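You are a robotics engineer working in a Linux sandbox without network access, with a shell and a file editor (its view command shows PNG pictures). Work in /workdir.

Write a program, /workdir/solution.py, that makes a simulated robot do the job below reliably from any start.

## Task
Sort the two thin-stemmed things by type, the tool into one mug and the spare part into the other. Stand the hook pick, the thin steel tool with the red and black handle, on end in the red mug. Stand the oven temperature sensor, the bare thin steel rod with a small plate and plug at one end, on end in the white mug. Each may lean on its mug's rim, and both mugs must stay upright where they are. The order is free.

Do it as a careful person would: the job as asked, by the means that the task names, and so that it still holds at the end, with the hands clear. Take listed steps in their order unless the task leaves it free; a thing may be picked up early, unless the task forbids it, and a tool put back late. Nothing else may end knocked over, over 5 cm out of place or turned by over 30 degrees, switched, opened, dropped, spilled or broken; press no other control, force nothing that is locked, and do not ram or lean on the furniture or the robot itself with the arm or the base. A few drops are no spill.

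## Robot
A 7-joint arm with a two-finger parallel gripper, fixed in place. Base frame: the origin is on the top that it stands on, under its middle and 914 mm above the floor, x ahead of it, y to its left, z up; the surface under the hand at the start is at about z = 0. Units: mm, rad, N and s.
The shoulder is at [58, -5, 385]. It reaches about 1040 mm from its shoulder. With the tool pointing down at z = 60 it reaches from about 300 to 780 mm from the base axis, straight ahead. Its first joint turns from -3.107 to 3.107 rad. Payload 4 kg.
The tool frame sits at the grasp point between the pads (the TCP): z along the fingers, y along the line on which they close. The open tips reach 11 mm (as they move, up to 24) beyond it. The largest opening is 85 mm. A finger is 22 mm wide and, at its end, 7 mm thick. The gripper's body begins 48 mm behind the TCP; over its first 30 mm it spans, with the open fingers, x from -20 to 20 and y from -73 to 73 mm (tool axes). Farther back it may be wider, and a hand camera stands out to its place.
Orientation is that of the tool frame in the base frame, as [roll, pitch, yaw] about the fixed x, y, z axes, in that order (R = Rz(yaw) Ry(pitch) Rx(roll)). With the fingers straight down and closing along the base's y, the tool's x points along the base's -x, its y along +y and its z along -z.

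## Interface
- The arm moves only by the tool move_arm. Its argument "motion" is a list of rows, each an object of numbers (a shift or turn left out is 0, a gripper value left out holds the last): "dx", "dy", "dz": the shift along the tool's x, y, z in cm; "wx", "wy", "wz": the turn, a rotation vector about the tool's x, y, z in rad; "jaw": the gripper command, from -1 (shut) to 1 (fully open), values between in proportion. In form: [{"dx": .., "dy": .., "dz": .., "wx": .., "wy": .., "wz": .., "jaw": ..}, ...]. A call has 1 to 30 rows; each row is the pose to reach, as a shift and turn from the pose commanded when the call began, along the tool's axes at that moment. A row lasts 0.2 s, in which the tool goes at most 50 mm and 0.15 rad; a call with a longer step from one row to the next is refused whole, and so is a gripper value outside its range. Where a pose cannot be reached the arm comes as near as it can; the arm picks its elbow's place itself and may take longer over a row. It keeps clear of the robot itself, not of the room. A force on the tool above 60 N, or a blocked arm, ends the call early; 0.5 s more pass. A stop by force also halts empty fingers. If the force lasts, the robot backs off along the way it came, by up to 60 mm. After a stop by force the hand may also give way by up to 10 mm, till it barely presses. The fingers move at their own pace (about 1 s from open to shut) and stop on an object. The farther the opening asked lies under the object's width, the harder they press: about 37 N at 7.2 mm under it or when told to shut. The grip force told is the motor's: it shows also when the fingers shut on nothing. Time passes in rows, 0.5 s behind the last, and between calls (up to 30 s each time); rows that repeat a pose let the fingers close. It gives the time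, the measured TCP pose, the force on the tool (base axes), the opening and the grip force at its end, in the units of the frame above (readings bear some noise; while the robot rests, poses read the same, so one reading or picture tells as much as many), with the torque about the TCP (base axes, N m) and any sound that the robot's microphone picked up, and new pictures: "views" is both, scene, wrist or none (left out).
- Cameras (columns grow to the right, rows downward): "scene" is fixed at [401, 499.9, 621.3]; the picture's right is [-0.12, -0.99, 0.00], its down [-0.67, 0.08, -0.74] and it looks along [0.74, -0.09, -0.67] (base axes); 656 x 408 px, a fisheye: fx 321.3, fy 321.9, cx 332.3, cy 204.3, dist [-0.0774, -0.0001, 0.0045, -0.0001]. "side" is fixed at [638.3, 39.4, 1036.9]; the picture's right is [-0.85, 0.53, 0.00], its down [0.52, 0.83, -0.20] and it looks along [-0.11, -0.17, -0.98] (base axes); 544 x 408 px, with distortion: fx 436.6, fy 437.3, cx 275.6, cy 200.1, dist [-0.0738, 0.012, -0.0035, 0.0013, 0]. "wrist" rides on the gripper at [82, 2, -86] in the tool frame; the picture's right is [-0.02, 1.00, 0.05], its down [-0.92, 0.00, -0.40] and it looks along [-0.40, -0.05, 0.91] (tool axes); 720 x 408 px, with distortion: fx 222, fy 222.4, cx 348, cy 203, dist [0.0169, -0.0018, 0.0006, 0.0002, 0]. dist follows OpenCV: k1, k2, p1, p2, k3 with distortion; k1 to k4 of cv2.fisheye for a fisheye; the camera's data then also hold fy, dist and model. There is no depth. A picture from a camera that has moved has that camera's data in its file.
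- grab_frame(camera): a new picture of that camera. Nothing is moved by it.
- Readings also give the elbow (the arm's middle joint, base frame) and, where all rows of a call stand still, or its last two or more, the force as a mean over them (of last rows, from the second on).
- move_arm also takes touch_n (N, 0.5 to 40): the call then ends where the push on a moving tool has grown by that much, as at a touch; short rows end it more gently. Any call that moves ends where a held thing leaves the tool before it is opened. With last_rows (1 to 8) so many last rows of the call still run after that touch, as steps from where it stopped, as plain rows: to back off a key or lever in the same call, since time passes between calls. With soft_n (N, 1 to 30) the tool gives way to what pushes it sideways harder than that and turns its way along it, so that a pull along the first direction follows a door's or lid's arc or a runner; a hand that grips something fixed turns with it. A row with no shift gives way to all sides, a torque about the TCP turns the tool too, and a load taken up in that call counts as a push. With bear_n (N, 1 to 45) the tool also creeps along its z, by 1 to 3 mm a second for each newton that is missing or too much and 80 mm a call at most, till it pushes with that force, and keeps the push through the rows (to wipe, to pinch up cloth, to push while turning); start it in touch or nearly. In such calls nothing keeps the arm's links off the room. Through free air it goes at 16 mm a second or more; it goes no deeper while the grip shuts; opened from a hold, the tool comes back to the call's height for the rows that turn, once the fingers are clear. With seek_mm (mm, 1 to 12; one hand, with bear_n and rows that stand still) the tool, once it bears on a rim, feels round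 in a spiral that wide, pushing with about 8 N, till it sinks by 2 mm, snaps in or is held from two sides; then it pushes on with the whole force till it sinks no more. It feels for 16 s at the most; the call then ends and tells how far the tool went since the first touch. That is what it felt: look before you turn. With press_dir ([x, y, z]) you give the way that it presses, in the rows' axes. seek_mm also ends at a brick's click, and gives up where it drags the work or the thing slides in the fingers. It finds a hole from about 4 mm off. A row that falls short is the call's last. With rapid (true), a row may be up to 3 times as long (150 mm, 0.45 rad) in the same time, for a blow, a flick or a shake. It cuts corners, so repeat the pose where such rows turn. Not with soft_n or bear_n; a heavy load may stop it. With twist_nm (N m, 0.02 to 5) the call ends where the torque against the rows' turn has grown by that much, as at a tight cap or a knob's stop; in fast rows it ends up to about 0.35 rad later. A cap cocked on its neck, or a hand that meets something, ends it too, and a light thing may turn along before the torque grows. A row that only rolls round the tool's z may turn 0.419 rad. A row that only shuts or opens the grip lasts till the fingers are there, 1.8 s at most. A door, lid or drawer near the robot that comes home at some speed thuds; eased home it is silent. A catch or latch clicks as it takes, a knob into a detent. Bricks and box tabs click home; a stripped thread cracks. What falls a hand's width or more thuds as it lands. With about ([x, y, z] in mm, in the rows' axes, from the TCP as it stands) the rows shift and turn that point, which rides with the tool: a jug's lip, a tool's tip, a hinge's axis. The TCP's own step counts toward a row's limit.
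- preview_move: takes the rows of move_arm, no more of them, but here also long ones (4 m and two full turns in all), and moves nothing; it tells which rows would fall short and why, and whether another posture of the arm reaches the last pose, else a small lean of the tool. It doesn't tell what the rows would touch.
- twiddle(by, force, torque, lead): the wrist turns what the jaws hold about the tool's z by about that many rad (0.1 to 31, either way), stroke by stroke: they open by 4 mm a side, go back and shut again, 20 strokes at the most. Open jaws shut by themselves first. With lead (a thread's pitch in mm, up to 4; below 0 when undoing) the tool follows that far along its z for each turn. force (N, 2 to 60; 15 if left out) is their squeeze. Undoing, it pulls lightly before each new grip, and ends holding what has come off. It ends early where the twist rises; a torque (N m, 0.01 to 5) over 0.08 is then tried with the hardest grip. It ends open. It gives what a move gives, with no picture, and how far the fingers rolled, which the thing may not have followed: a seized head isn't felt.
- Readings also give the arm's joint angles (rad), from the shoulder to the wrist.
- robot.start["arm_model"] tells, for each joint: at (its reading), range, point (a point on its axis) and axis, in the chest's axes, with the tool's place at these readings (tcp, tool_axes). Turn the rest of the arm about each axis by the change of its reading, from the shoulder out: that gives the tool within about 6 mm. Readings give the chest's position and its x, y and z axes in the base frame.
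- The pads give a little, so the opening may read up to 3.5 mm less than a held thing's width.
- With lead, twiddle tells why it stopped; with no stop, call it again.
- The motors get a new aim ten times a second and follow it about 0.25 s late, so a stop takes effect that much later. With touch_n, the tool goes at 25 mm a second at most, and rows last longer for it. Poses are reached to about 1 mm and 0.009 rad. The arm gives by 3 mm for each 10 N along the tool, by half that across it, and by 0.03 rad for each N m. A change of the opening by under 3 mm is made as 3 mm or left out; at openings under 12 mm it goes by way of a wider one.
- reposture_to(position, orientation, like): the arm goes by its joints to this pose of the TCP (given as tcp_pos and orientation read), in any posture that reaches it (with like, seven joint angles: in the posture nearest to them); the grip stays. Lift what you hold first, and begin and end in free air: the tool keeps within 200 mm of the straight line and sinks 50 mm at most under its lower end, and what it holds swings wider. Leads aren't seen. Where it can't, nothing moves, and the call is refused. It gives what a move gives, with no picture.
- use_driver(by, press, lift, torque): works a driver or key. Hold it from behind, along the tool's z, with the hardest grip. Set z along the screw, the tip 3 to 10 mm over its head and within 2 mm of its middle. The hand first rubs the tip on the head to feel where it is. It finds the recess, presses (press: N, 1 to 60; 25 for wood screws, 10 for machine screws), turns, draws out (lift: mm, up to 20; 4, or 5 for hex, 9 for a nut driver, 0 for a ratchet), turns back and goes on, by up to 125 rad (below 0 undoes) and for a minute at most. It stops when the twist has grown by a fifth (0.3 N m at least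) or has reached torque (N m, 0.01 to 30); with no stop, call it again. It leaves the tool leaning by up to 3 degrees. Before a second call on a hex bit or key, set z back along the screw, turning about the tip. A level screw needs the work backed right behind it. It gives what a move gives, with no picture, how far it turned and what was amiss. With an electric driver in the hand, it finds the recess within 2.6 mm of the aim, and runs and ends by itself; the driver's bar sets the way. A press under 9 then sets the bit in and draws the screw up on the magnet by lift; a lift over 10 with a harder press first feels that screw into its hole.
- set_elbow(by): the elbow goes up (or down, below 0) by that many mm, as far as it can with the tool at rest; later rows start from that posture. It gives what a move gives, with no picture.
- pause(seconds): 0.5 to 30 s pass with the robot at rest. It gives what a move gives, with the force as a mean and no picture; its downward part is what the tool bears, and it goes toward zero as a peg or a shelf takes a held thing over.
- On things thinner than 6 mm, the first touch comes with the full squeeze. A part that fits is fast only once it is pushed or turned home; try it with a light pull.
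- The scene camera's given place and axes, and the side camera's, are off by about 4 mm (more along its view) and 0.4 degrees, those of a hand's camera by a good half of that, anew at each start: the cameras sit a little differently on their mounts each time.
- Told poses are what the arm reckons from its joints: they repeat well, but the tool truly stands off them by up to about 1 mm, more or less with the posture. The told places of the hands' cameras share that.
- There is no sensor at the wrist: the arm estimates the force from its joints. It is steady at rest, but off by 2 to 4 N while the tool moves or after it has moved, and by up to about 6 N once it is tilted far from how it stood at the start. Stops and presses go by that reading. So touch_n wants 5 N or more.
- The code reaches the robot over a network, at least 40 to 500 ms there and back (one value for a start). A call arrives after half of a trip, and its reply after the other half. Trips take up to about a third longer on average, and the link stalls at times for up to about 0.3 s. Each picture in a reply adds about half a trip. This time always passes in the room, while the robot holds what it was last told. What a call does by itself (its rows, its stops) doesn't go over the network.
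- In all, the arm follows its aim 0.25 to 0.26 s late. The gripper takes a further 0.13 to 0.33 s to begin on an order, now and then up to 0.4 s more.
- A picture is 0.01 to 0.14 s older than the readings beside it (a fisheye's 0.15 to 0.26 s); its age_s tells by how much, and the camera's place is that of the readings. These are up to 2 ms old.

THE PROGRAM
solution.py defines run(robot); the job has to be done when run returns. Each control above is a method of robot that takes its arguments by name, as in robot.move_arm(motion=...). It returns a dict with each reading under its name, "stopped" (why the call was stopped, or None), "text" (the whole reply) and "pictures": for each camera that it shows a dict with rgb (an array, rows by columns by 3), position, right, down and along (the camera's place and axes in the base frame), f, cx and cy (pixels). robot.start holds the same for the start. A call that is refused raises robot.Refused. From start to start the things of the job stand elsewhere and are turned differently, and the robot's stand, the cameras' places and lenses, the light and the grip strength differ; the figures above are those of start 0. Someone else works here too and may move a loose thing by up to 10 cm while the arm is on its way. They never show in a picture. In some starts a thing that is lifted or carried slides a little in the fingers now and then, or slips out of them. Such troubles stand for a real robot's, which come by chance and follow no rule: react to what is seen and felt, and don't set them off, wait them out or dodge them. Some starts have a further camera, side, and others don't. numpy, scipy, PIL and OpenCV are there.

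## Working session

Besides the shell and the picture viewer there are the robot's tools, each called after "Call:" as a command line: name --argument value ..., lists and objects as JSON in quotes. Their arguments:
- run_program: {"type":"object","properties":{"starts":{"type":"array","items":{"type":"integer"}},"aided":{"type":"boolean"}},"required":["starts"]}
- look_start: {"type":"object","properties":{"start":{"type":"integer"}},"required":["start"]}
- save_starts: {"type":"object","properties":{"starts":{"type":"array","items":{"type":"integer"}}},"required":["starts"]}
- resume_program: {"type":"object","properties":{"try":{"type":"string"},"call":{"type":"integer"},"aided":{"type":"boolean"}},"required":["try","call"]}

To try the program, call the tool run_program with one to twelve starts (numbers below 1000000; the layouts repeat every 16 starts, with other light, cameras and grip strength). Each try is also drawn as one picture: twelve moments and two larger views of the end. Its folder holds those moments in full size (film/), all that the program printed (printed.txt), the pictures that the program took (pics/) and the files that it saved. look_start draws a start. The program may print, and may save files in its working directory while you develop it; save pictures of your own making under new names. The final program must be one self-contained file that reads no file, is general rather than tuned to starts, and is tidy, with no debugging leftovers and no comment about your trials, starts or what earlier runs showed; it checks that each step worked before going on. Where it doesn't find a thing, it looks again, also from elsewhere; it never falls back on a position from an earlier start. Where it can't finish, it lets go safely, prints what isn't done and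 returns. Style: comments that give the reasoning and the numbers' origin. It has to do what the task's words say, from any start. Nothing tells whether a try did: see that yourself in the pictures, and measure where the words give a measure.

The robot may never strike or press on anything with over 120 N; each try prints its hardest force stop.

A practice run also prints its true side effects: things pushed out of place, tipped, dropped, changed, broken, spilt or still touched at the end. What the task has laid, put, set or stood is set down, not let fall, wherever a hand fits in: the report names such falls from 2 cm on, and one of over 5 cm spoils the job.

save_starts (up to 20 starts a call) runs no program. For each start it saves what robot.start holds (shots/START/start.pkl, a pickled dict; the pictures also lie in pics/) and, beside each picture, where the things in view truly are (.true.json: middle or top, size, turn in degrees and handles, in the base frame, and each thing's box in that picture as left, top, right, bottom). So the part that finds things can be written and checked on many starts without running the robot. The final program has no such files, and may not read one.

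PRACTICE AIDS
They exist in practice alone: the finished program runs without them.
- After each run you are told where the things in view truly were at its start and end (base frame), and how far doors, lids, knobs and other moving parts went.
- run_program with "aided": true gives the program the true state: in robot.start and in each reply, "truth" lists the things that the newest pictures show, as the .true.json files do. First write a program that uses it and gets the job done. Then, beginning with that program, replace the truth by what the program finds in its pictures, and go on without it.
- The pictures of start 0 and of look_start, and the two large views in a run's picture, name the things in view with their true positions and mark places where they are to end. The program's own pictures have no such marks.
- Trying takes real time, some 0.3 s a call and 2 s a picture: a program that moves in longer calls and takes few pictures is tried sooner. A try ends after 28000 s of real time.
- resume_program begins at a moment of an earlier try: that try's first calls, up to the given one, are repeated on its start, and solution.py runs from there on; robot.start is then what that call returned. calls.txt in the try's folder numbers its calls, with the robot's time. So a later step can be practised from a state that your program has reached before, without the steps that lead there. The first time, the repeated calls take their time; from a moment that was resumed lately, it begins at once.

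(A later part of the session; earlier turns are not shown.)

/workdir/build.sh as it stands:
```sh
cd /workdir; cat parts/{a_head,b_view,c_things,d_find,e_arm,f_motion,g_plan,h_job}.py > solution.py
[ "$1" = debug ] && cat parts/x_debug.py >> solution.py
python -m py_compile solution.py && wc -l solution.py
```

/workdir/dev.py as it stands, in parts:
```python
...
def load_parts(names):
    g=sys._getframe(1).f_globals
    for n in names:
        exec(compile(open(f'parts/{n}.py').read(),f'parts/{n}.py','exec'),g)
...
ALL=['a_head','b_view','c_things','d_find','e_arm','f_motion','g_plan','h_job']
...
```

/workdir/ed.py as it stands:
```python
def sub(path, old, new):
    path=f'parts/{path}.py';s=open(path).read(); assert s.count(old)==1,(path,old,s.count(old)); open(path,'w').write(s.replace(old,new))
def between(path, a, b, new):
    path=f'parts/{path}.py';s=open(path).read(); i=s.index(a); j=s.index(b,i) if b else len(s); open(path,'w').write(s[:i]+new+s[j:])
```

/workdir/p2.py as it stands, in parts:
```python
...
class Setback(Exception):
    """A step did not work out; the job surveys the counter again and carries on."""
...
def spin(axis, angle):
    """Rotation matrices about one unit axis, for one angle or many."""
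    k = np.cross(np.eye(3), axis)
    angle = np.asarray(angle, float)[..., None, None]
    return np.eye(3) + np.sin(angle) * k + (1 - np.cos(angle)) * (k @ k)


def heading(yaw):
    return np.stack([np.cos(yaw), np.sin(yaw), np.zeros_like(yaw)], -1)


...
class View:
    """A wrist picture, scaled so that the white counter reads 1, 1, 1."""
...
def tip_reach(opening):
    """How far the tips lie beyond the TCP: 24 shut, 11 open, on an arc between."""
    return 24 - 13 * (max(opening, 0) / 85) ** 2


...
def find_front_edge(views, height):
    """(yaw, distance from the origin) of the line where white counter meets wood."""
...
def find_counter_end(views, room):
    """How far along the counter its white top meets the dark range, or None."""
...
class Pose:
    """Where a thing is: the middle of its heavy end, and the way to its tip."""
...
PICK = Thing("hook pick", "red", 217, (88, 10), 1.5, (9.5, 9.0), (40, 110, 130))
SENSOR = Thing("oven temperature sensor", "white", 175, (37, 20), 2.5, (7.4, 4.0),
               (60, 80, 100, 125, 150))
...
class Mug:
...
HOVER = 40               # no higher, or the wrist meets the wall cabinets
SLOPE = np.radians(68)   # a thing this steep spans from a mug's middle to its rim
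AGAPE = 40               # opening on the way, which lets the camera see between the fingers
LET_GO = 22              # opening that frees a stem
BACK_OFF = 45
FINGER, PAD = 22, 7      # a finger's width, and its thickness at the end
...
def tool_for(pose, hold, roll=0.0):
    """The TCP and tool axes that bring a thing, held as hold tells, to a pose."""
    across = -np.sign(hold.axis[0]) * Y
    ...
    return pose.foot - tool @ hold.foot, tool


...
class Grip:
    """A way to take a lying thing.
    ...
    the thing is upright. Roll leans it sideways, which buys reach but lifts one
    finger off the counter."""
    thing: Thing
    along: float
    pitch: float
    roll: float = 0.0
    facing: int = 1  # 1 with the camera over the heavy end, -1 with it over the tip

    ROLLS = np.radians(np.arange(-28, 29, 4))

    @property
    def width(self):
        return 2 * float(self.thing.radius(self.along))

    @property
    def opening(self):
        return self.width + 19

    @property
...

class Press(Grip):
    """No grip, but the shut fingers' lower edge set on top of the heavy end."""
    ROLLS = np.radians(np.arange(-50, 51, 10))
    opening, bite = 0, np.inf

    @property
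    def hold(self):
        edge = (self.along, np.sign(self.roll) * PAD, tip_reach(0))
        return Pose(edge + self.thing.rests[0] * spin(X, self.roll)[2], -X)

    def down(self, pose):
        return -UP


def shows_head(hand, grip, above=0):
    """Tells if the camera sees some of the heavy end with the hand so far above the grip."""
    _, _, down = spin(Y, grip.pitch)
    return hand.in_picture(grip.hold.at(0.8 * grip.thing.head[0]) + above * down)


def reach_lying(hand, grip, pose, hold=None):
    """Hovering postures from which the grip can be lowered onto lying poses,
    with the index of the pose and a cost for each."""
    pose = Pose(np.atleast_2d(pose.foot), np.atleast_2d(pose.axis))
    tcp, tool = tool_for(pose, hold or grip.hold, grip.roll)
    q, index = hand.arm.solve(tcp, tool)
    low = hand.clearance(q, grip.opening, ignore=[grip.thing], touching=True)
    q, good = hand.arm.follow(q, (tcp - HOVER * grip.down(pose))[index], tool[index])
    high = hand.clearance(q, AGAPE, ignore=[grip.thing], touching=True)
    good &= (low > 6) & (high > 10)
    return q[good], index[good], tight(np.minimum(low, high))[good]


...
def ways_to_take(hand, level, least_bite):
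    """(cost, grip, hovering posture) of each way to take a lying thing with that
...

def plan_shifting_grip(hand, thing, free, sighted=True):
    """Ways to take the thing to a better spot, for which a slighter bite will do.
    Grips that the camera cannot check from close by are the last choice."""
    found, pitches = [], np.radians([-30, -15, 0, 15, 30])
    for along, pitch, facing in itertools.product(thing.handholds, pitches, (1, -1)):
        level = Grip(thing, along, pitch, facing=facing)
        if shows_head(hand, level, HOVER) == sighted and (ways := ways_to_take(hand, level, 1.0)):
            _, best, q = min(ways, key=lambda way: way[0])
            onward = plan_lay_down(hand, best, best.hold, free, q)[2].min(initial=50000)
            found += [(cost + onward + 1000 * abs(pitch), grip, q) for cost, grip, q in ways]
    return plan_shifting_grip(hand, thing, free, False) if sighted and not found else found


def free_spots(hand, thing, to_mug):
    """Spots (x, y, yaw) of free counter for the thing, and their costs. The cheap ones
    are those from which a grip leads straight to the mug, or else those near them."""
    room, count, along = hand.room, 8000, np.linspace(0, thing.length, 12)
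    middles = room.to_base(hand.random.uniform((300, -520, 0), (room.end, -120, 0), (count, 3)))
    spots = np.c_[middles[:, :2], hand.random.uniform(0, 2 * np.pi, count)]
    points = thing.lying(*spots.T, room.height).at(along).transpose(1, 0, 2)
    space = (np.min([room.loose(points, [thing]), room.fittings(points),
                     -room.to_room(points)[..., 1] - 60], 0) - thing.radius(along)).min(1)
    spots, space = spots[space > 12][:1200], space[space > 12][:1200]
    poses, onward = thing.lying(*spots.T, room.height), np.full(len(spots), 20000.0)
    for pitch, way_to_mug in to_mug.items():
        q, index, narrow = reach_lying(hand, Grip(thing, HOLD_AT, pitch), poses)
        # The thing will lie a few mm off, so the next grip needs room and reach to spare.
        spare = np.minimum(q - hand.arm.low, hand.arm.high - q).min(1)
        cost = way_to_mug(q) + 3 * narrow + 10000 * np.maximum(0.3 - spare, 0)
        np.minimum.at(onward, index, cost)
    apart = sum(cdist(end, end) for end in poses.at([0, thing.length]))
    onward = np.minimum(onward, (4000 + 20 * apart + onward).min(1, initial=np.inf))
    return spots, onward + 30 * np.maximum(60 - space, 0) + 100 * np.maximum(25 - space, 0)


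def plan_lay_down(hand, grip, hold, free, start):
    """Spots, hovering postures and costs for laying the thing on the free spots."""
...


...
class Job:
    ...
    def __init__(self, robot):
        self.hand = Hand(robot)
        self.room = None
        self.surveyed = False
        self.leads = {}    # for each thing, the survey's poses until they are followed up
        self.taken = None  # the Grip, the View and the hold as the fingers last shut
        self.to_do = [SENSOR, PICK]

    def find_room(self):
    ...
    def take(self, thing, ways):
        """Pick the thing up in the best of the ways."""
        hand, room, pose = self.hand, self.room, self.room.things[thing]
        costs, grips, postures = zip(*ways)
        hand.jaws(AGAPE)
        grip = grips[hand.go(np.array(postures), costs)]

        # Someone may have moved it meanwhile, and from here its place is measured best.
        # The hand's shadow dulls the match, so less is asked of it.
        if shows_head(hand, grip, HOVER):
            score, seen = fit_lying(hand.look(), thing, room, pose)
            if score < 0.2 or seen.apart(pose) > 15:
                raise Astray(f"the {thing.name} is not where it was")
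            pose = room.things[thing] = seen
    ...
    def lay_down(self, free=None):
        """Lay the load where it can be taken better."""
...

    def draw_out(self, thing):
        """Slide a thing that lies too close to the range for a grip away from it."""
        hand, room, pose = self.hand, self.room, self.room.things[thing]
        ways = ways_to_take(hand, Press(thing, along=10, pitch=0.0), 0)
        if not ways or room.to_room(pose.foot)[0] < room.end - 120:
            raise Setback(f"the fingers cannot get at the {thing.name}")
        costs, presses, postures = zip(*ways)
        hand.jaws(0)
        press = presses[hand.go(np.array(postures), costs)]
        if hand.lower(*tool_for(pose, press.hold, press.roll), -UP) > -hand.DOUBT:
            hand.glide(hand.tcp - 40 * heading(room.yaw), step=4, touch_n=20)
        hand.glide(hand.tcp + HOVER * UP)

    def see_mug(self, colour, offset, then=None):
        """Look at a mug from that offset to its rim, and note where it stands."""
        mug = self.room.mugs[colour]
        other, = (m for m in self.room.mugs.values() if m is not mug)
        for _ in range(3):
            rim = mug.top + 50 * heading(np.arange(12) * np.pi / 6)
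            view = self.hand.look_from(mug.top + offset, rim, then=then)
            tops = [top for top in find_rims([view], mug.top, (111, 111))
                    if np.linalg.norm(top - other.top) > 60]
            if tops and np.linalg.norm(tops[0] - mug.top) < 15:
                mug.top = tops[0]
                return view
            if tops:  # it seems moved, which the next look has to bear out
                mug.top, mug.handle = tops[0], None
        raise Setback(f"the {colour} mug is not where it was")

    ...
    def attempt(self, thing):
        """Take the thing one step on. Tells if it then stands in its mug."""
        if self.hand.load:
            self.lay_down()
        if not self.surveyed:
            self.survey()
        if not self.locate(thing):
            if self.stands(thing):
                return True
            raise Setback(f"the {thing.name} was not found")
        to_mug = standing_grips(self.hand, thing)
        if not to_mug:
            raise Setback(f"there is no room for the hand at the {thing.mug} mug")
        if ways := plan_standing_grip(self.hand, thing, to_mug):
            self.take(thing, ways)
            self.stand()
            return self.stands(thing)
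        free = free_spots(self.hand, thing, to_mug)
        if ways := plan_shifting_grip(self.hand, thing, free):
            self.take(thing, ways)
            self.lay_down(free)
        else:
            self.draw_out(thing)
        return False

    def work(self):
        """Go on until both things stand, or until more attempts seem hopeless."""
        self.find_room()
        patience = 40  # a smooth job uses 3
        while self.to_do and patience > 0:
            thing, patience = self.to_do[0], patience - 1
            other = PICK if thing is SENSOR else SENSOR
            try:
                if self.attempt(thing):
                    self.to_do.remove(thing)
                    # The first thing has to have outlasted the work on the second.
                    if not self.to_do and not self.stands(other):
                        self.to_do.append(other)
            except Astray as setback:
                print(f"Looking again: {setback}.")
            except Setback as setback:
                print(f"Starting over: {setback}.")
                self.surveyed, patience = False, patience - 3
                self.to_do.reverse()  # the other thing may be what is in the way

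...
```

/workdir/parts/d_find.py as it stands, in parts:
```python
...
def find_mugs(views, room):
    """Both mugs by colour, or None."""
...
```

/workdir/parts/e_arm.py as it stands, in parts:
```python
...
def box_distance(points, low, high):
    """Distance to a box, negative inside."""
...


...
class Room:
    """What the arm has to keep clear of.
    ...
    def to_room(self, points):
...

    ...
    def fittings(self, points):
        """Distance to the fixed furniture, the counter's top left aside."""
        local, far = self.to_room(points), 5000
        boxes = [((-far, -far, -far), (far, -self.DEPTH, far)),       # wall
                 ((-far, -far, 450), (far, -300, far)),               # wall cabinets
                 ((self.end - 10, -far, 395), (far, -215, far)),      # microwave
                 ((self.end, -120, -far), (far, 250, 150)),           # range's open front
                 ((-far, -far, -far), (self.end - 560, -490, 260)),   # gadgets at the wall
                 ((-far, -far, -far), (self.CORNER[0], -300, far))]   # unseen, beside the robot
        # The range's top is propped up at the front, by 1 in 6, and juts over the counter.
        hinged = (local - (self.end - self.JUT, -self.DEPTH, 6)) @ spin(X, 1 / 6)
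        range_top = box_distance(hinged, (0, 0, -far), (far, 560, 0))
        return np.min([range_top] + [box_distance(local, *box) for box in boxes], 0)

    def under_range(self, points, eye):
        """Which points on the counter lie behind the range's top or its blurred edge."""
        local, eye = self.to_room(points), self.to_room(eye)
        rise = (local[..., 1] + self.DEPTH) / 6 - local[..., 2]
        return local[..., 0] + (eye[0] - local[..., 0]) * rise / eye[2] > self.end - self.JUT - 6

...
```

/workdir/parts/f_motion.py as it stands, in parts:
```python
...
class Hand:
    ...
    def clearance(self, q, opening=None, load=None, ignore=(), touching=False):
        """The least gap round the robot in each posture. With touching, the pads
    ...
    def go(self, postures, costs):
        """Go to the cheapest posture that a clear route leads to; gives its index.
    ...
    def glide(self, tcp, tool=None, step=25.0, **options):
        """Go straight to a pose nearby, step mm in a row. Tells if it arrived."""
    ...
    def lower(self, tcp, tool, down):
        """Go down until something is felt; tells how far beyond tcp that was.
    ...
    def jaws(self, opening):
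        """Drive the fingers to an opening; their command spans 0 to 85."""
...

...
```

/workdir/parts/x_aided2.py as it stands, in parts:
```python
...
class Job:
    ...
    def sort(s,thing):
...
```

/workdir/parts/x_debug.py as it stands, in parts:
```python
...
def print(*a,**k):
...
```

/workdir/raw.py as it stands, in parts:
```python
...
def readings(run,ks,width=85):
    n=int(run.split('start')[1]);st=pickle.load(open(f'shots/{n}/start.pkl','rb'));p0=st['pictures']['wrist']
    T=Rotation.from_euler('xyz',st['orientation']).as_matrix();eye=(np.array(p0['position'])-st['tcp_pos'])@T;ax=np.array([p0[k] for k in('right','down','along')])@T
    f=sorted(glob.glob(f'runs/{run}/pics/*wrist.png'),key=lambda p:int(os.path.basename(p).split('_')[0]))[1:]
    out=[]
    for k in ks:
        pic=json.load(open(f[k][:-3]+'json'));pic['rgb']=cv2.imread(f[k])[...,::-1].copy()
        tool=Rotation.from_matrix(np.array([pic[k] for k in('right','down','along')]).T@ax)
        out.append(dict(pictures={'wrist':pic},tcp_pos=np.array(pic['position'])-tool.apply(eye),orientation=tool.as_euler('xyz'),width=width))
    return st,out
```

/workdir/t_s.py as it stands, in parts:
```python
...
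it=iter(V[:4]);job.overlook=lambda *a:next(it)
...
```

View /workdir/v/a.png

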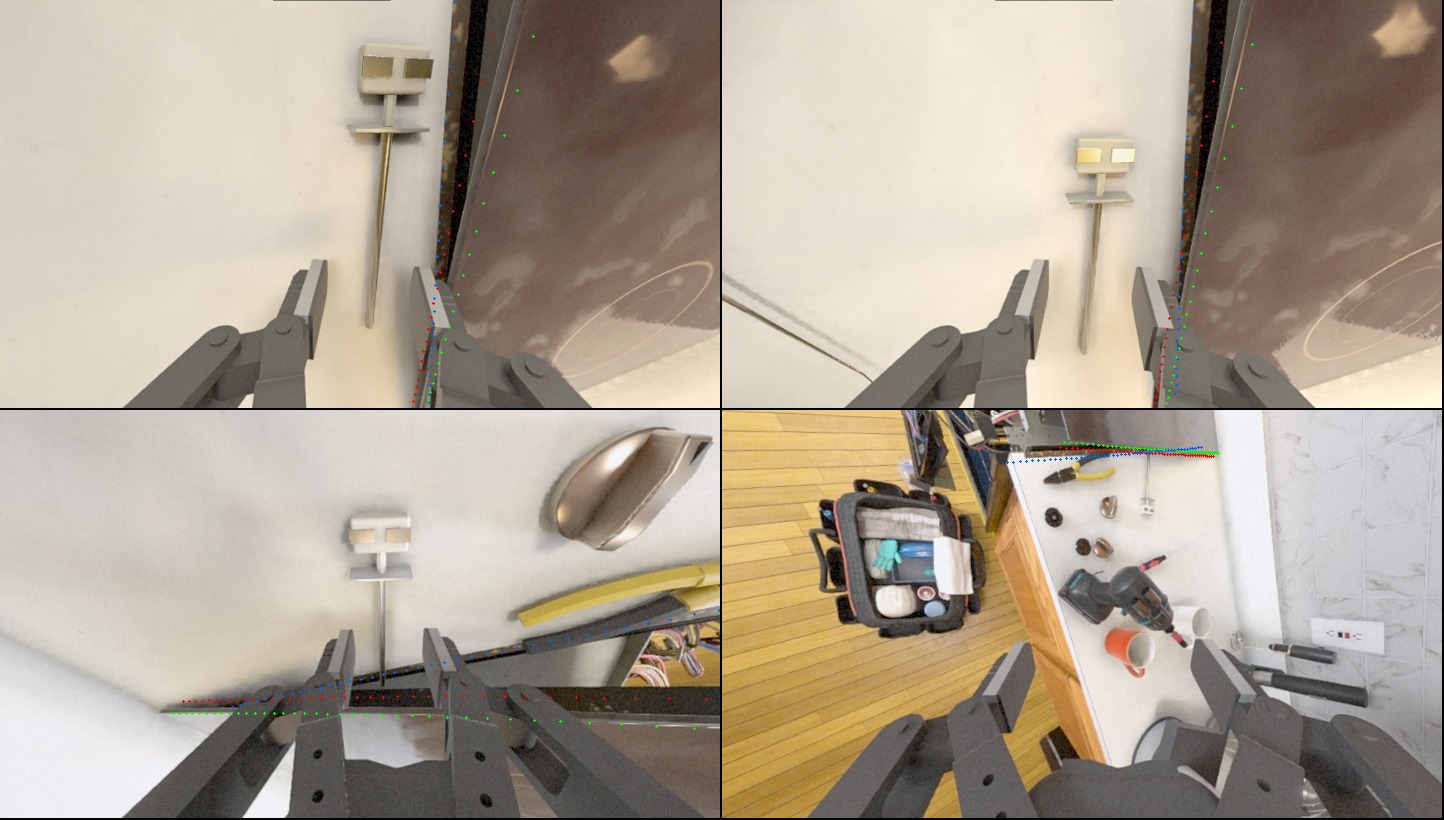

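```bash
cd /workdir && export OMP_NUM_THREADS=1 OPENBLAS_NUM_THREADS=1 && python - <<'E'
from ed import *
between('e_arm',"        # The range's top is propped up","    def under_range(",'''        # The range's top is propped up at the front, by 1 in 6. Its glass juts over the counter.
        hinged = (local - (self.end, -self.DEPTH, 6)) @ spin(X, 1 / 6)
        top = [((-6, 0, -far), (far, 560, 0)), ((-self.JUT, 0, -12), (far, 560, 0))]
        return np.min([box_distance(hinged, *box) for box in top]
                      + [box_distance(local, *box) for box in boxes], 0)

''')
sub('g_plan','''    ROLLS = np.radians(np.arange(-28, 29, 4))
''','''    ROLLS = np.radians(np.arange(-28, 29, 4))
    AGAPE = 40       # opening on the way, which lets the camera see between the fingers
''')
sub('g_plan','''AGAPE = 40               # opening on the way, which lets the camera see between the fingers
''','')
between('g_plan','class Press(Grip):','def shows_head(','''class Press(Grip):
    """No grip, but the shut fingers' lower edge set on top of the heavy end."""
    ROLLS = np.radians(np.arange(-55, 56, 5))
    AGAPE, opening, bite = 0, 0, np.inf

    @property
    def hold(self):
        edge = (self.along, np.sign(self.roll) * PAD, tip_reach(0))
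        return Pose(edge + self.thing.rests[0] * spin(X, self.roll)[2], -X)


''')
sub('g_plan','high = hand.clearance(q, AGAPE,','high = hand.clearance(q, grip.AGAPE,')
between('g_plan','def plan_shifting_grip(','def free_spots(','''def plan_shifting_grip(hand, thing, free, least_bite, sighted=True):
    """Ways to take the thing to a better spot, for which a slighter bite will do.
    Grips that the camera cannot check from close by are the last choice."""
    found, pitches = [], np.radians([-30, -15, 0, 15, 30])
    for along, pitch, facing in itertools.product(thing.handholds, pitches, (1, -1)):
        level = Grip(thing, along, pitch, facing=facing)
        if shows_head(hand, level, HOVER) == sighted and (
                ways := ways_to_take(hand, level, least_bite)):
            _, best, q = min(ways, key=lambda way: way[0])
            onward = plan_lay_down(hand, best, best.hold, free, q)[2].min(initial=50000)
            found += [(cost + onward + 1000 * abs(pitch), grip, q) for cost, grip, q in ways]
    if sighted and not found:
        return plan_shifting_grip(hand, thing, free, least_bite, sighted=False)
    return found


def plan_press(hand, thing):
    """Ways to set the shut fingers on the thing, if it lies near the range."""
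    if hand.room.to_room(hand.room.things[thing].foot)[0] < hand.room.end - 120:
        return []
    return ways_to_take(hand, Press(thing, along=10, pitch=0.0), 0)


''')
sub('h_job','''        hand.jaws(AGAPE)
        grip = grips''','''        hand.jaws(Grip.AGAPE)
        grip = grips''')
sub('h_job','''        hand.jaws(AGAPE)
        hand.glide(above)''','''        hand.jaws(Grip.AGAPE)
        hand.glide(above)''')
between('h_job','    def draw_out(','    def see_mug(','''    def draw_out(self, thing, ways):
        """Slide a thing that lies too close to the range for a good grip away from it."""
        hand, pose = self.hand, self.room.things[thing]
        costs, presses, postures = zip(*ways)
        hand.jaws(Press.AGAPE)
        press = presses[hand.go(np.array(postures), costs)]
        down = press.down(pose)
        if hand.lower(*tool_for(pose, press.hold, press.roll), down) > -hand.DOUBT:
            hand.glide(hand.tcp - 50 * heading(self.room.yaw), step=4, touch_n=20)
        hand.glide(hand.tcp - HOVER * down)

''')
between('h_job','        free = free_spots(self.hand, thing, to_mug)\n        if ways','    def work(','''        free, presses = free_spots(self.hand, thing, to_mug), plan_press(self.hand, thing)
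        # A bite under the stem's radius hardly holds it, so it is tried only after a slide.
        least_bite = thing.stem if presses and not self.drawn else 1.0
        ways = plan_shifting_grip(self.hand, thing, free, least_bite)
        self.drawn = not ways
        if ways:
            self.take(thing, ways)
            self.lay_down(free)
        elif presses:
            self.draw_out(thing, presses)
        else:
            raise Setback(f"the fingers cannot get at the {thing.name}")
        return False

''')
sub('h_job','''        self.to_do = [SENSOR, PICK]
''','''        self.drawn = False  # whether the last shift was a slide
        self.to_do = [SENSOR, PICK]
''')
sub('h_job','''        self.leads = {}    # for''','''        self.leads = {}     # for''')
sub('h_job','''        self.taken = None  # the''','''        self.taken = None   # the''')
E
grep -n AGAPE parts/*.py; python t_s.py
```

```text
parts/g_plan.py:43:    AGAPE = 40       # opening on the way, which lets the camera see between the fingers
parts/g_plan.py:75:    AGAPE, opening, bite = 0, 0, np.inf
parts/g_plan.py:97:    high = hand.clearance(q, grip.AGAPE, ignore=[grip.thing], touching=True)
parts/h_job.py:95:        hand.jaws(Grip.AGAPE)
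parts/h_job.py:148:        hand.jaws(Press.AGAPE)
parts/h_job.py:281:        hand.jaws(Grip.AGAPE)
(845, -299) (811, -471) grips [(3.2, 60, -16), (2.8, 80, -16), (2.4, 100, -16), (2.4, 60, -20)] press [-55, -50, -45, -40, -35, -30, -25, -20, -15]
(864, -252) (842, -425) grips [] press [-55, -50, -45, -40]
(869, -241) (844, -414) grips [] press [-55, -50, -45]
(876, -245) (870, -420) grips [] press []
(860, -420) (860, -245) grips [] press []
(870, -400) (880, -225) grips [] press []
(865, -330) (850, -500) grips [] press [-55, -50, -45]
(876, -330) (850, -500) grips [] press []
```

```bash
cd /workdir && bash build.sh debug
```

```text
1671 solution.py
```

Call:
resume_program --try "045_start640013" --call 39 --aided true

```text
start 640013: the program ran to its end; ended at 513 s after 158 calls; force stops 0; side effects: none; picture: runs/047_start640013/film.png
truly, at the start (base frame, mm): hook pick middle [642.0, -176.0, 0.0], turned -63.0 degrees; mug middle [446.0, -11.0, 38.0], turned -122.0 degrees; oven temperature sensor middle [846.0, -213.0, -4.0], turned 83.0 degrees; mug middle [432.0, -143.0, 38.0], turned -177.0 degrees; driver chuck middle [580.0, 36.0, 188.0], turned to -0.0 degrees (shut 0.0, open 360.0); driver trigger middle [630.0, 77.0, 145.0], slid to -0.0 (shut 0.0, open 7.0); impact driver middle [645.0, 90.0, 131.0], turned -141.0 degrees; range knob middle [676.0, -11.0, 4.0], turned -118.0 degrees; battery pack middle [648.0, 93.0, 10.0], turned -141.0 degrees; milk frother middle [309.0, -445.0, 159.0], turned 159.0 degrees; knob bezel middle [735.0, 43.0, -6.0], turned -157.0 degrees
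truly, at the end (base frame, mm): hook pick middle [440.0, -30.0, 94.0], turned -111.0 degrees; mug middle [446.0, -10.0, 38.0], turned -122.0 degrees; oven temperature sensor middle [441.0, -168.0, 79.0], turned 60.0 degrees; mug middle [432.0, -143.0, 38.0], turned -177.0 degrees; driver chuck middle [580.0, 36.0, 188.0], turned to -0.0 degrees (shut 0.0, open 360.0); direction switch middle [643.0, 93.0, 164.0], slid to -4.0 (shut -4.0, open 4.0); driver trigger middle [630.0, 77.0, 145.0], slid to -0.0 (shut 0.0, open 7.0); impact driver middle [645.0, 90.0, 131.0], turned -141.0 degrees
truly, parts that move: driver chuck turns from 0 (shut) to 360 (open) degrees: -0 at the start, -0 to -0 on the way, -0 at the end; driver trigger slides from 0 (shut) to 7 (open) mm: -0 at the start, -0 to -0 on the way, -0 at the end; microwave start key slides from 0 (shut) to 2 (open) mm: -0 at the start, -0 to -0 on the way, -0 at the end; microwave nine key slides from 0 (shut) to 2 (open) mm: -0 at the start, -0 to -0 on the way, -0 at the end; microwave zero key slides from 0 (shut) to 2 (open) mm: -0 at the start, -0 to -0 on the way, -0 at the end; microwave six key slides from 0 (shut) to 2 (open) mm: -0 at the start, -0 to -0 on the way, -0 at the end; microwave eight key slides from 0 (shut) to 2 (open) mm: -0 at the start, -0 to -0 on the way, -0 at the end; microwave three key slides from 0 (shut) to 2 (open) mm: -0 at the start, -0 to -0 on the way, -0 at the end
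Looking again: the fingers missed the oven temperature sensor.
```

```bash
cd /workdir && grep -v -E "survey|rims|stem|fit hook" runs/047_start640013/debug.txt | cut -c1-130 | sed -n 1,36p
```

```text
  height 4.0 end 896 [-10.0, -10.0]
  fit oven 0.30 [ 165. -236.   10.] 85 
  fit oven 0.42 [ 861. -150.   10.] 83 
  fit oven 0.58 [ 862. -151.   10.] 83 
  fit oven 0.67 [ 860. -156.   10.] 83 
[4] locate 148.7 real 149 eye [ 810. -214.  254.] w 24.3
  fit oven 0.74 [ 860. -155.   10.] 83 [([868.0, -158.0, -4.0], 82.0, 1)]
  DRAW -45.0 13 3074
  depth 14.0 [-0.1, -1.8, 1.4]
[5] locate 185.2 real 198 eye [ 791. -234.  253.] w 0.0
  fit oven 0.80 [ 859. -156.   10.] 83 [([868.0, -158.0, -4.0], 82.0, 1)]
  GRIP oven temperature sensor 100 p15 r-20 b1.6 8 8644
[6] take 205.1 real 230 eye [ 792. -287.  162.] w 39.9
  fit oven 0.64 [ 861. -164.   10.] 83 [([868.0, -158.0, -4.0], 82.0, 1)]
  depth 14.0 [-0.4, -0.5, 3.4]
[7] take 215.6 real 241 eye [ 812. -297.  112.] w 23.9
  height -7.3 end 894 [-10.0, -10.0]
!! Looking again: the fingers missed the oven temperature sensor. [ 824. -352.   77.]
[8] locate 225.6 real 251 eye [ 817. -279.  237.] w 23.9
  fit oven 0.99 [ 863. -156.   -2.] 83 [([868.0, -158.0, -4.0], 82.0, 1)]
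  DRAW -45.0 6 3177
  depth 9.2 [0.6, -0.6, 4.7]
[9] locate 258.7 real 297 eye [ 765. -228.  243.] w 0.0
  fit oven 0.86 [ 814. -162.   -2.] 83 [([818.0, -161.0, -4.0], 83.0, 1)]
[10] locate 263.4 real 302 eye [ 773. -266.  246.] w 0.0
  fit oven 0.96 [ 813. -161.   -2.] 83 [([818.0, -161.0, -4.0], 83.0, 1)]
  GRIP oven temperature sensor 60 p0 r-8 b4.7 266 5140
[11] take 291.8 real 353 eye [ 795. -226.  150.] w 39.9
  fit oven 0.78 [ 817. -165.   -2.] 83 [([818.0, -161.0, -4.0], 83.0, 1)]
  depth 1.2 [-0.1, -0.6, 1.7]
[12] take 305.2 real 367 eye [ 804. -230.  109.] w 5.7
  height -9.0 end 894 [-10.0, -10.0]
  LAY [[833.0, -247.0], [679.0, -330.0]] 385 2776
  depth -0.0 [0.6, -1.0, -0.9]
[13] locate 328.0 real 397 eye [ 731. -199.  226.] w 23.9
  fit oven 0.74 [ 774. -122.   -3.] 32 [([769.0, -120.0, -4.0], 32.0, 1)]
```

```bash
cd /workdir && export OMP_NUM_THREADS=1 OPENBLAS_NUM_THREADS=1 && sed -i "s#st=pickle.load(open(f'shots/{n}/start.pkl','rb'))#st=pickle.load(open(f'shots/{n if os.path.exists(\"shots/\"+str(n)) else n%16}/start.pkl','rb'))#" raw.py && cat > t_h.py <<'E'
from dev import *
from raw import readings
import json
load_parts(ALL)
runs=[p.split('/')[1] for pre in('034','038','042','044','045','016','017') for p in sorted(glob.glob(f'runs/{pre}_start*')) if p!='runs/034_start320010']
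out=[]
for run in runs[int(sys.argv[1])::2]:
    n=int(run.split('start')[1]);z0=None
    for f in glob.glob(f'shots/{n%16}/pics/*.true.json'):
        T=json.load(open(f));T=T if isinstance(T,list) else T.get('things',T)
        for t in T:
            if t['name']=='mug': z0=t['foot_top_z'][0]
    V=[View(r) for r in readings(run,range(4),85)[1]]
    room=Room(*find_front_edge(V,0));room.end=find_counter_end(V,room) or room.end
    m=find_mugs(V,room);out.append((run,m['red'].top[2]-Mug.HEIGHT-z0,z0))
pickle.dump(out,open(f'/tmp/h{sys.argv[1]}.pkl','wb'))
E
(python t_h.py 0 & python t_h.py 1; wait); python - <<'E'
import pickle,numpy as np
O=pickle.load(open('/tmp/h0.pkl','rb'))+pickle.load(open('/tmp/h1.pkl','rb'))
e=np.array([o[1] for o in O]);print(len(e),e.mean().round(1),e.std().round(1),np.sort(e).round().astype(int).tolist())
print([(o[0],round(o[1])) for o in O if abs(o[1])>6 or o[0][-6:] in('640003','640014','320012')])
E
```

```text
69 1.9 4.1 [-8, -7, -6, -5, -4, -4, -4, -2, -2, -2, -2, -2, -2, -1, -1, -1, 0, 0, 0, 0, 0, 0, 0, 0, 0, 0, 1, 1, 2, 2, 2, 2, 2, 2, 2, 2, 2, 2, 2, 2, 2, 2, 2, 2, 2, 2, 3, 4, 4, 4, 4, 4, 4, 4, 5, 5, 5, 6, 6, 6, 6, 6, 7, 8, 8, 8, 10, 13, 14]
[('034_start320011', 7), ('038_start44', 6), ('042_start320022', 6), ('044_start640003', 2), ('045_start640013', 14), ('045_start640015', 8), ('016_start109', -7), ('016_start111', -8), ('034_start320012', 2), ('034_start320018', 8), ('044_start640002', 8), ('045_start640014', 13), ('016_start102', 6), ('017_start70022', 10)]
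```

```bash
cd /workdir && ls && wc -l parts/*.py && cat build.sh && diff -r parts parts_bak6 | head -300
```

```text
__pycache__
build.sh
camlib.py
dev.py
e1.py
e10.py
e2.py
e3.py
e4.py
e5.py
e6.py
e7.py
e8.py
e9.py
ed.py
edge0.py
edges.pkl
find.pkl
good_v1.py
good_v2.py
good_v3.py
good_v4.py
h3.pkl
han.pkl
handles.pkl
held.pkl
p2.py
parts
parts_bak1
parts_bak2
parts_bak3
parts_bak4
parts_bak5
parts_bak6
pics
probe.py
probe2.py
raw.py
runs
sheet.py
shots
solution.py
start0
summ.py
t_avg.py
t_avg2.py
t_cal.py
t_cl.py
t_d2.py
t_drv.py
t_e.py
t_edge.py
t_end.py
t_feas.py
t_find.py
t_g.py
t_h.py
t_h2.py
t_h3.py
t_h4.py
t_h5.py
t_h6.py
t_han.py
t_handle.py
t_handle2.py
t_hd.py
t_held.py
t_held0.py
t_hull.py
t_k.py
t_lay.py
t_lay2.py
t_mug.py
t_mv.py
t_mv2.py
t_n.py
t_o.py
t_p.py
t_plan.py
t_q.py
t_r.py
t_rg.py
t_rg2.py
t_s.py
t_st.py
t_st2.py
t_sv.py
t_v.py
t_vis.py
tab.py
v
var1.py
var2.py
var_p.py
   54 parts/a_head.py
  136 parts/b_view.py
   78 parts/c_things.py
  351 parts/d_find.py
  195 parts/e_arm.py
  268 parts/f_motion.py
  222 parts/g_plan.py
  302 parts/h_job.py
   38 parts/kin0.py
   83 parts/x_aided1.py
   97 parts/x_aided2.py
   65 parts/x_debug.py
   19 parts/x_truth.py
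 1908 total
cd /workdir; cat parts/{a_head,b_view,c_things,d_find,e_arm,f_motion,g_plan,h_job}.py > solution.py
[ "$1" = debug ] && cat parts/x_debug.py >> solution.py
python -m py_compile solution.py && wc -l solution.py
diff -r parts/e_arm.py parts_bak6/e_arm.py
166,170c166,169
<         # The range's top is propped up at the front, by 1 in 6. Its glass juts over the counter.
<         hinged = (local - (self.end, -self.DEPTH, 6)) @ spin(X, 1 / 6)
<         top = [((-6, 0, -far), (far, 560, 0)), ((-self.JUT, 0, -12), (far, 560, 0))]
<         return np.min([box_distance(hinged, *box) for box in top]
<                       + [box_distance(local, *box) for box in boxes], 0)
---
>         # The range's top is propped up at the front, by 1 in 6, and juts over the counter.
>         hinged = (local - (self.end - self.JUT, -self.DEPTH, 6)) @ spin(X, 1 / 6)
>         range_top = box_distance(hinged, (0, 0, -far), (far, 560, 0))
>         return np.min([range_top] + [box_distance(local, *box) for box in boxes], 0)
diff -r parts/g_plan.py parts_bak6/g_plan.py
5a6
> AGAPE = 40               # opening on the way, which lets the camera see between the fingers
43d43
<     AGAPE = 40       # opening on the way, which lets the camera see between the fingers
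74,75c74,75
<     ROLLS = np.radians(np.arange(-55, 56, 5))
<     AGAPE, opening, bite = 0, 0, np.inf
---
>     ROLLS = np.radians(np.arange(-50, 51, 10))
>     opening, bite = 0, np.inf
81a82,84
>     def down(self, pose):
>         return -UP
> 
97c100
<     high = hand.clearance(q, grip.AGAPE, ignore=[grip.thing], touching=True)
---
>     high = hand.clearance(q, AGAPE, ignore=[grip.thing], touching=True)
171c174
< def plan_shifting_grip(hand, thing, free, least_bite, sighted=True):
---
> def plan_shifting_grip(hand, thing, free, sighted=True):
177,178c180
<         if shows_head(hand, level, HOVER) == sighted and (
<                 ways := ways_to_take(hand, level, least_bite)):
---
>         if shows_head(hand, level, HOVER) == sighted and (ways := ways_to_take(hand, level, 1.0)):
182,191c184
<     if sighted and not found:
<         return plan_shifting_grip(hand, thing, free, least_bite, sighted=False)
<     return found
< 
< 
< def plan_press(hand, thing):
<     """Ways to set the shut fingers on the thing, if it lies near the range."""
<     if hand.room.to_room(hand.room.things[thing].foot)[0] < hand.room.end - 120:
<         return []
<     return ways_to_take(hand, Press(thing, along=10, pitch=0.0), 0)
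---
>     return plan_shifting_grip(hand, thing, free, False) if sighted and not found else found
diff -r parts/h_job.py parts_bak6/h_job.py
16,18c16,17
<         self.leads = {}     # for each thing, the survey's poses until they are followed up
<         self.taken = None   # the Grip, the View and the hold as the fingers last shut
<         self.drawn = False  # whether the last shift was a slide
---
>         self.leads = {}    # for each thing, the survey's poses until they are followed up
>         self.taken = None  # the Grip, the View and the hold as the fingers last shut
95c94
<         hand.jaws(Grip.AGAPE)
---
>         hand.jaws(AGAPE)
144,146c143,148
<     def draw_out(self, thing, ways):
<         """Slide a thing that lies too close to the range for a good grip away from it."""
<         hand, pose = self.hand, self.room.things[thing]
---
>     def draw_out(self, thing):
>         """Slide a thing that lies too close to the range for a grip away from it."""
>         hand, room, pose = self.hand, self.room, self.room.things[thing]
>         ways = ways_to_take(hand, Press(thing, along=10, pitch=0.0), 0)
>         if not ways or room.to_room(pose.foot)[0] < room.end - 120:
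>             raise Setback(f"the fingers cannot get at the {thing.name}")
148c150
<         hand.jaws(Press.AGAPE)
---
>         hand.jaws(0)
150,153c152,154
<         down = press.down(pose)
<         if hand.lower(*tool_for(pose, press.hold, press.roll), down) > -hand.DOUBT:
<             hand.glide(hand.tcp - 50 * heading(self.room.yaw), step=4, touch_n=20)
<         hand.glide(hand.tcp - HOVER * down)
---
>         if hand.lower(*tool_for(pose, press.hold, press.roll), -UP) > -hand.DOUBT:
>             hand.glide(hand.tcp - 40 * heading(room.yaw), step=4, touch_n=20)
>         hand.glide(hand.tcp + HOVER * UP)
242,247c243,244
<         free, presses = free_spots(self.hand, thing, to_mug), plan_press(self.hand, thing)
<         # A bite under the stem's radius hardly holds it, so it is tried only after a slide.
<         least_bite = thing.stem if presses and not self.drawn else 1.0
<         ways = plan_shifting_grip(self.hand, thing, free, least_bite)
<         self.drawn = not ways
<         if ways:
---
>         free = free_spots(self.hand, thing, to_mug)
>         if ways := plan_shifting_grip(self.hand, thing, free):
250,251d246
<         elif presses:
<             self.draw_out(thing, presses)
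253c248
<             raise Setback(f"the fingers cannot get at the {thing.name}")
---
>             self.draw_out(thing)
281c276
<         hand.jaws(Grip.AGAPE)
---
>         hand.jaws(AGAPE)
```

```bash
cd /workdir && cat parts/a_head.py parts/b_view.py parts/c_things.py
```

```text
"""Stand the hook pick in the red mug and the oven sensor in the white mug.

Each thing is taken by its thin stem and stood heavy end down, which keeps its
weight inside the mug. All seeing is done with the wrist camera, the only one
that can always be pointed at the work. Units are mm, rad and N, in the base
frame unless a comment says otherwise.
"""
import contextlib
import itertools
from dataclasses import dataclass, replace
from types import SimpleNamespace

import cv2
import numpy as np
from scipy import ndimage
from scipy.spatial.distance import cdist
from scipy.spatial.transform import Rotation

X, Y, UP = np.eye(3)


class Setback(Exception):
    """A step did not work out; the job surveys the counter again and carries on."""


class Astray(Setback):
    """Only the thing in work is not where it should be, so only it is looked for."""


def unit(v):
    v = np.asarray(v, float)
    return v / np.linalg.norm(v, axis=-1, keepdims=True)


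def spin(axis, angle):
    """Rotation matrices about one unit axis, for one angle or many."""
    k = np.cross(np.eye(3), axis)
    angle = np.asarray(angle, float)[..., None, None]
    return np.eye(3) + np.sin(angle) * k + (1 - np.cos(angle)) * (k @ k)


def heading(yaw):
    return np.stack([np.cos(yaw), np.sin(yaw), np.zeros_like(yaw)], -1)


def combos(*choices):
    """Every combination of the choices, as one flat array for each."""
    return [g.ravel() for g in np.meshgrid(*choices, indexing="ij")]


def disk(radius):
    return cv2.getStructuringElement(cv2.MORPH_ELLIPSE, (2 * radius + 1,) * 2)


# ------------------------------------------------------------------ pictures

class View:
    """A wrist picture, scaled so that the white counter reads 1, 1, 1."""

    def __init__(self, reading):
        pic = reading["pictures"]["wrist"]
        self.eye = np.array(pic["position"], float)
        self.axes = np.array([pic["right"], pic["down"], pic["along"]], float)
        self.focal = np.array([pic["f"], pic.get("fy", pic["f"])])
        self.middle = np.array([pic["cx"], pic["cy"]])
        self.dist = np.array(pic.get("dist", np.zeros(5)), float)
        self.tcp, self.tool = tool_pose(reading)
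        rgb = np.asarray(pic["rgb"], np.float32)
        self.size = np.array(rgb.shape[1::-1])
        # The counter is the palest thing: take the palest 5 % of the pixels.
        pale = rgb.min(2)
        self.rgb = rgb / np.median(rgb[pale >= np.percentile(pale, 95)], 0)
        self.clear = self._beside_fingers(reading["width"])

    def _beside_fingers(self, opening):
        """1 where the room shows, 0 where the hand is in the way."""
        clear = np.ones(self.rgb.shape[:2], np.float32)
        for block in finger_blocks(opening):
            corners = self.project(self.tcp + block @ self.tool.T, limit=np.inf)
            cv2.fillConvexPoly(clear, cv2.convexHull(np.int32(corners.round())), 0)
        return clear

    def project(self, points, limit=4.0):
        """Pixels of points; those behind or far beside the lens fall outside."""
        local = (points - self.eye) @ self.axes.T
        depth = np.maximum(local[..., 2], 1e-3)
        x, y = local[..., 0] / depth, local[..., 1] / depth
        outside = x * x + y * y > limit
        r2 = np.minimum(x * x + y * y, 4.0)
        k1, k2, p1, p2, k3 = self.dist
        gain = 1 + r2 * (k1 + r2 * (k2 + r2 * k3))
        bent = np.stack([x * gain + 2 * p1 * x * y + p2 * (r2 + 2 * x * x),
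                         y * gain + 2 * p2 * x * y + p1 * (r2 + 2 * y * y)], -1)
        return np.where(outside[..., None], -99.0, bent * self.focal + self.middle)

    def sample(self, points, image=None):
        """The colours at a 2-D array of points, and which of them are in sight."""
        pixels = self.project(points).astype(np.float32)
        values = cv2.remap(self.rgb if image is None else image, pixels, None,
                           cv2.INTER_LINEAR, borderMode=cv2.BORDER_REPLICATE)
        return values, cv2.remap(self.clear, pixels, None, cv2.INTER_LINEAR) > 0.99


def tool_pose(reading):
    return (np.array(reading["tcp_pos"], float),
            Rotation.from_euler("xyz", reading["orientation"]).as_matrix())


def tip_reach(opening):
    """How far the tips lie beyond the TCP: 24 shut, 11 open, on an arc between."""
    return 24 - 13 * (max(opening, 0) / 85) ** 2


def finger_blocks(opening):
    """Corners (tool frame) of convex blocks that cover the hand in the picture."""
    def section(half_x, inner, outer, z):
        return [(x, y, z) for x in (-half_x, half_x) for y in (inner, outer)]

    gap, tip = opening / 2, tip_reach(opening)
    pad = section(14, gap - 2.5, gap + 10, tip + 2) + section(14, gap - 2.5, gap + 17, tip - 38)
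    link = section(21, gap - 5, gap + 30, tip - 36) + section(22, 4, 76, -75)
    palm = section(40, -40, 40, -72) + section(22, -26, 26, -47)
    return [np.array(b) * (1, side, 1) for b in (pad, link, palm) for side in (-1, 1)]


def saturation(rgb):
    return 1 - rgb.min(-1) / np.maximum(rgb.max(-1), 1e-3)


def redness(rgb):
    """1 for red, 0 for grey, yellow and brass."""
    return np.clip(4 * (rgb[..., 0] - rgb[..., 1]) / (rgb[..., 0] + 0.1) - 1, 0, 1)


def is_white(rgb):
    return (rgb.min(-1) > 0.38) & (saturation(rgb) < 0.25)


def level_grid(centre, half_x, half_y, step, yaw=0.0):
    """Points on a level plane, columns along the heading yaw and rows across it."""
    x, y = np.meshgrid(np.arange(-half_x, half_x + step / 2, step),
                       np.arange(-half_y, half_y + step / 2, step))
    return centre + x[..., None] * heading(yaw) + y[..., None] * heading(yaw + np.pi / 2)


def find_front_edge(views, height):
    """(yaw, distance from the origin) of the line where white counter meets wood."""
    grid = level_grid(np.array([450, 0, height]), 650, 900, 3)
    border, white_area = [], []
    for view in views:
        rgb, seen = view.sample(grid, cv2.GaussianBlur(view.rgb, (0, 0), 0.8))
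        white = cv2.morphologyEx(np.uint8(is_white(rgb) & seen), cv2.MORPH_OPEN, disk(2))
        outline = white > cv2.erode(white, disk(1))
        wood = (saturation(rgb) > 0.35) & (rgb.max(-1) > 0.2)
        # A border on wood votes twice, one on anything else that is dark once.
        for beyond in (wood, wood | (rgb.max(-1) < 0.3)):
            beyond = cv2.erode(np.uint8(beyond & seen), disk(1))
            border.append(grid[outline & (cv2.dilate(beyond, disk(4)) > 0)])
        white_area.append(grid[::3, ::3][white[::3, ::3] > 0])
    border, white_area = np.vstack(border), np.vstack(white_area)
    # The robot is clamped to that edge, so the line passes within 400 of it.
    bins = np.arange(0, 480, 2.0)
    best = (0, 0, 0)
    for yaw in np.radians(np.arange(-180, 180, 0.5)):
        out = heading(yaw + np.pi / 2)
        votes = np.convolve(np.histogram(border @ out, bins)[0], np.ones(3), "same")
        white = np.histogram(white_area @ out, bins)[0].cumsum()
        # White within 60 beyond a line speaks against it.
        score = votes[:200] - 0.5 * (white[30:230] - white[3:203])
        best = max(best, (score.max(), yaw, bins[score.argmax()] + 1))
    score, yaw, distance = best
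    if score < 50:
        return None
    on_line = border[np.abs(border @ heading(yaw + np.pi / 2) - distance) < 5]
    slope, distance = np.polyfit(on_line @ heading(yaw), on_line @ heading(yaw + np.pi / 2), 1)
    return yaw + slope, distance


def find_counter_end(views, room):
    """How far along the counter its white top meets the dark range, or None."""
    grid = level_grid(room.to_base((1000, -300, 0)), 450, 280, 2, room.yaw)
    votes = 0.0
    for view in views:
        rgb, seen = view.sample(grid)
        near, far = rgb[:, :-8].mean(-1), rgb[:, 8:].mean(-1)
        votes += (seen[:, :-8] & seen[:, 8:] & (near > 0.4) & (far < 0.55 * near)).mean(0)
    votes = ndimage.gaussian_filter1d(votes, 3)
    return room.to_room(grid[0, votes.argmax() + 4])[0] if votes.max() > 0.4 else None


# -------------------------------------------------------------------- things

@dataclass
class Pose:
    """Where a thing is: the middle of its heavy end, and the way to its tip."""
    foot: np.ndarray
    axis: np.ndarray

    def at(self, along):
        return self.foot + np.multiply.outer(along, self.axis)

    @property
    def yaw(self):
        return np.arctan2(self.axis[1], self.axis[0])

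    @property
    def lies(self):
        return self.axis[2] < 0.5

    def apart(self, other):
        return np.linalg.norm(self.at([20, 125]) - other.at([20, 125]), axis=1).max()


@dataclass(frozen=True)
class Thing:
    """A thing's shape, as measured in close pictures, from its heavy end on."""
    name: str
    mug: str
    length: float
    head: tuple        # length and half width of the heavy end
    stem: float        # radius
    rests: tuple       # height of the axis at foot and tip when it lies
    handholds: tuple   # places where the fingers fit, to shift it on the counter

    def lying(self, x, y, yaw, height):
        """Its pose on the counter with its middle at x, y, for one place or many."""
        axis = unit(heading(yaw) + (self.rests[1] - self.rests[0]) / self.length * UP)
        middle = np.stack([x, y, np.full_like(x, height + np.mean(self.rests))], -1)
        return Pose(middle - self.length / 2 * axis, axis)

    def radius(self, along):
        return np.where(np.asarray(along) <= self.head[0], self.head[1], self.stem)

    def distance(self, points, pose):
        length, half_width = self.head
        head = line_distance(points, pose.at(half_width / 2), pose.at(length - 4)) - half_width
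        return np.minimum(head, line_distance(points, pose.foot, pose.at(self.length)) - 4)


PICK = Thing("hook pick", "red", 217, (88, 10), 1.5, (9.5, 9.0), (40, 110, 130))
SENSOR = Thing("oven temperature sensor", "white", 175, (37, 20), 2.5, (7.4, 4.0),
               (60, 80, 100, 125, 150))

# The impact driver as balls (ahead, up, radius): battery, grip, head, chuck and bit.
DRIVER = [(-28, 25, 34), (18, 25, 34), (-15, 70, 22), (-15, 100, 18), (-13, 130, 18),
          (-8, 162, 24), (-30, 203, 28), (-5, 212, 29), (22, 201, 26), (48, 199, 14),
          (66, 199, 11), (86, 199, 6), (100, 199, 7), (116, 199, 7)]


@dataclass
class Mug:
    top: np.ndarray          # middle of the rim
    handle: float = None     # its heading, where seen

    RADIUS = 39              # outside; the wall is 4 thick
    HEIGHT = 95
    FLOOR = 8

    def distance(self, points):
        body = post_distance(points, self.top, self.RADIUS)
        below_rim = self.top - 10 * UP
        if self.handle is None:
            return np.minimum(body, post_distance(points, below_rim, self.RADIUS + 38))
        loop = [post_distance(points, below_rim + (self.RADIUS + out) * heading(self.handle), 12)
                for out in (10, 28)]
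        return np.min([body, *loop], 0)
```

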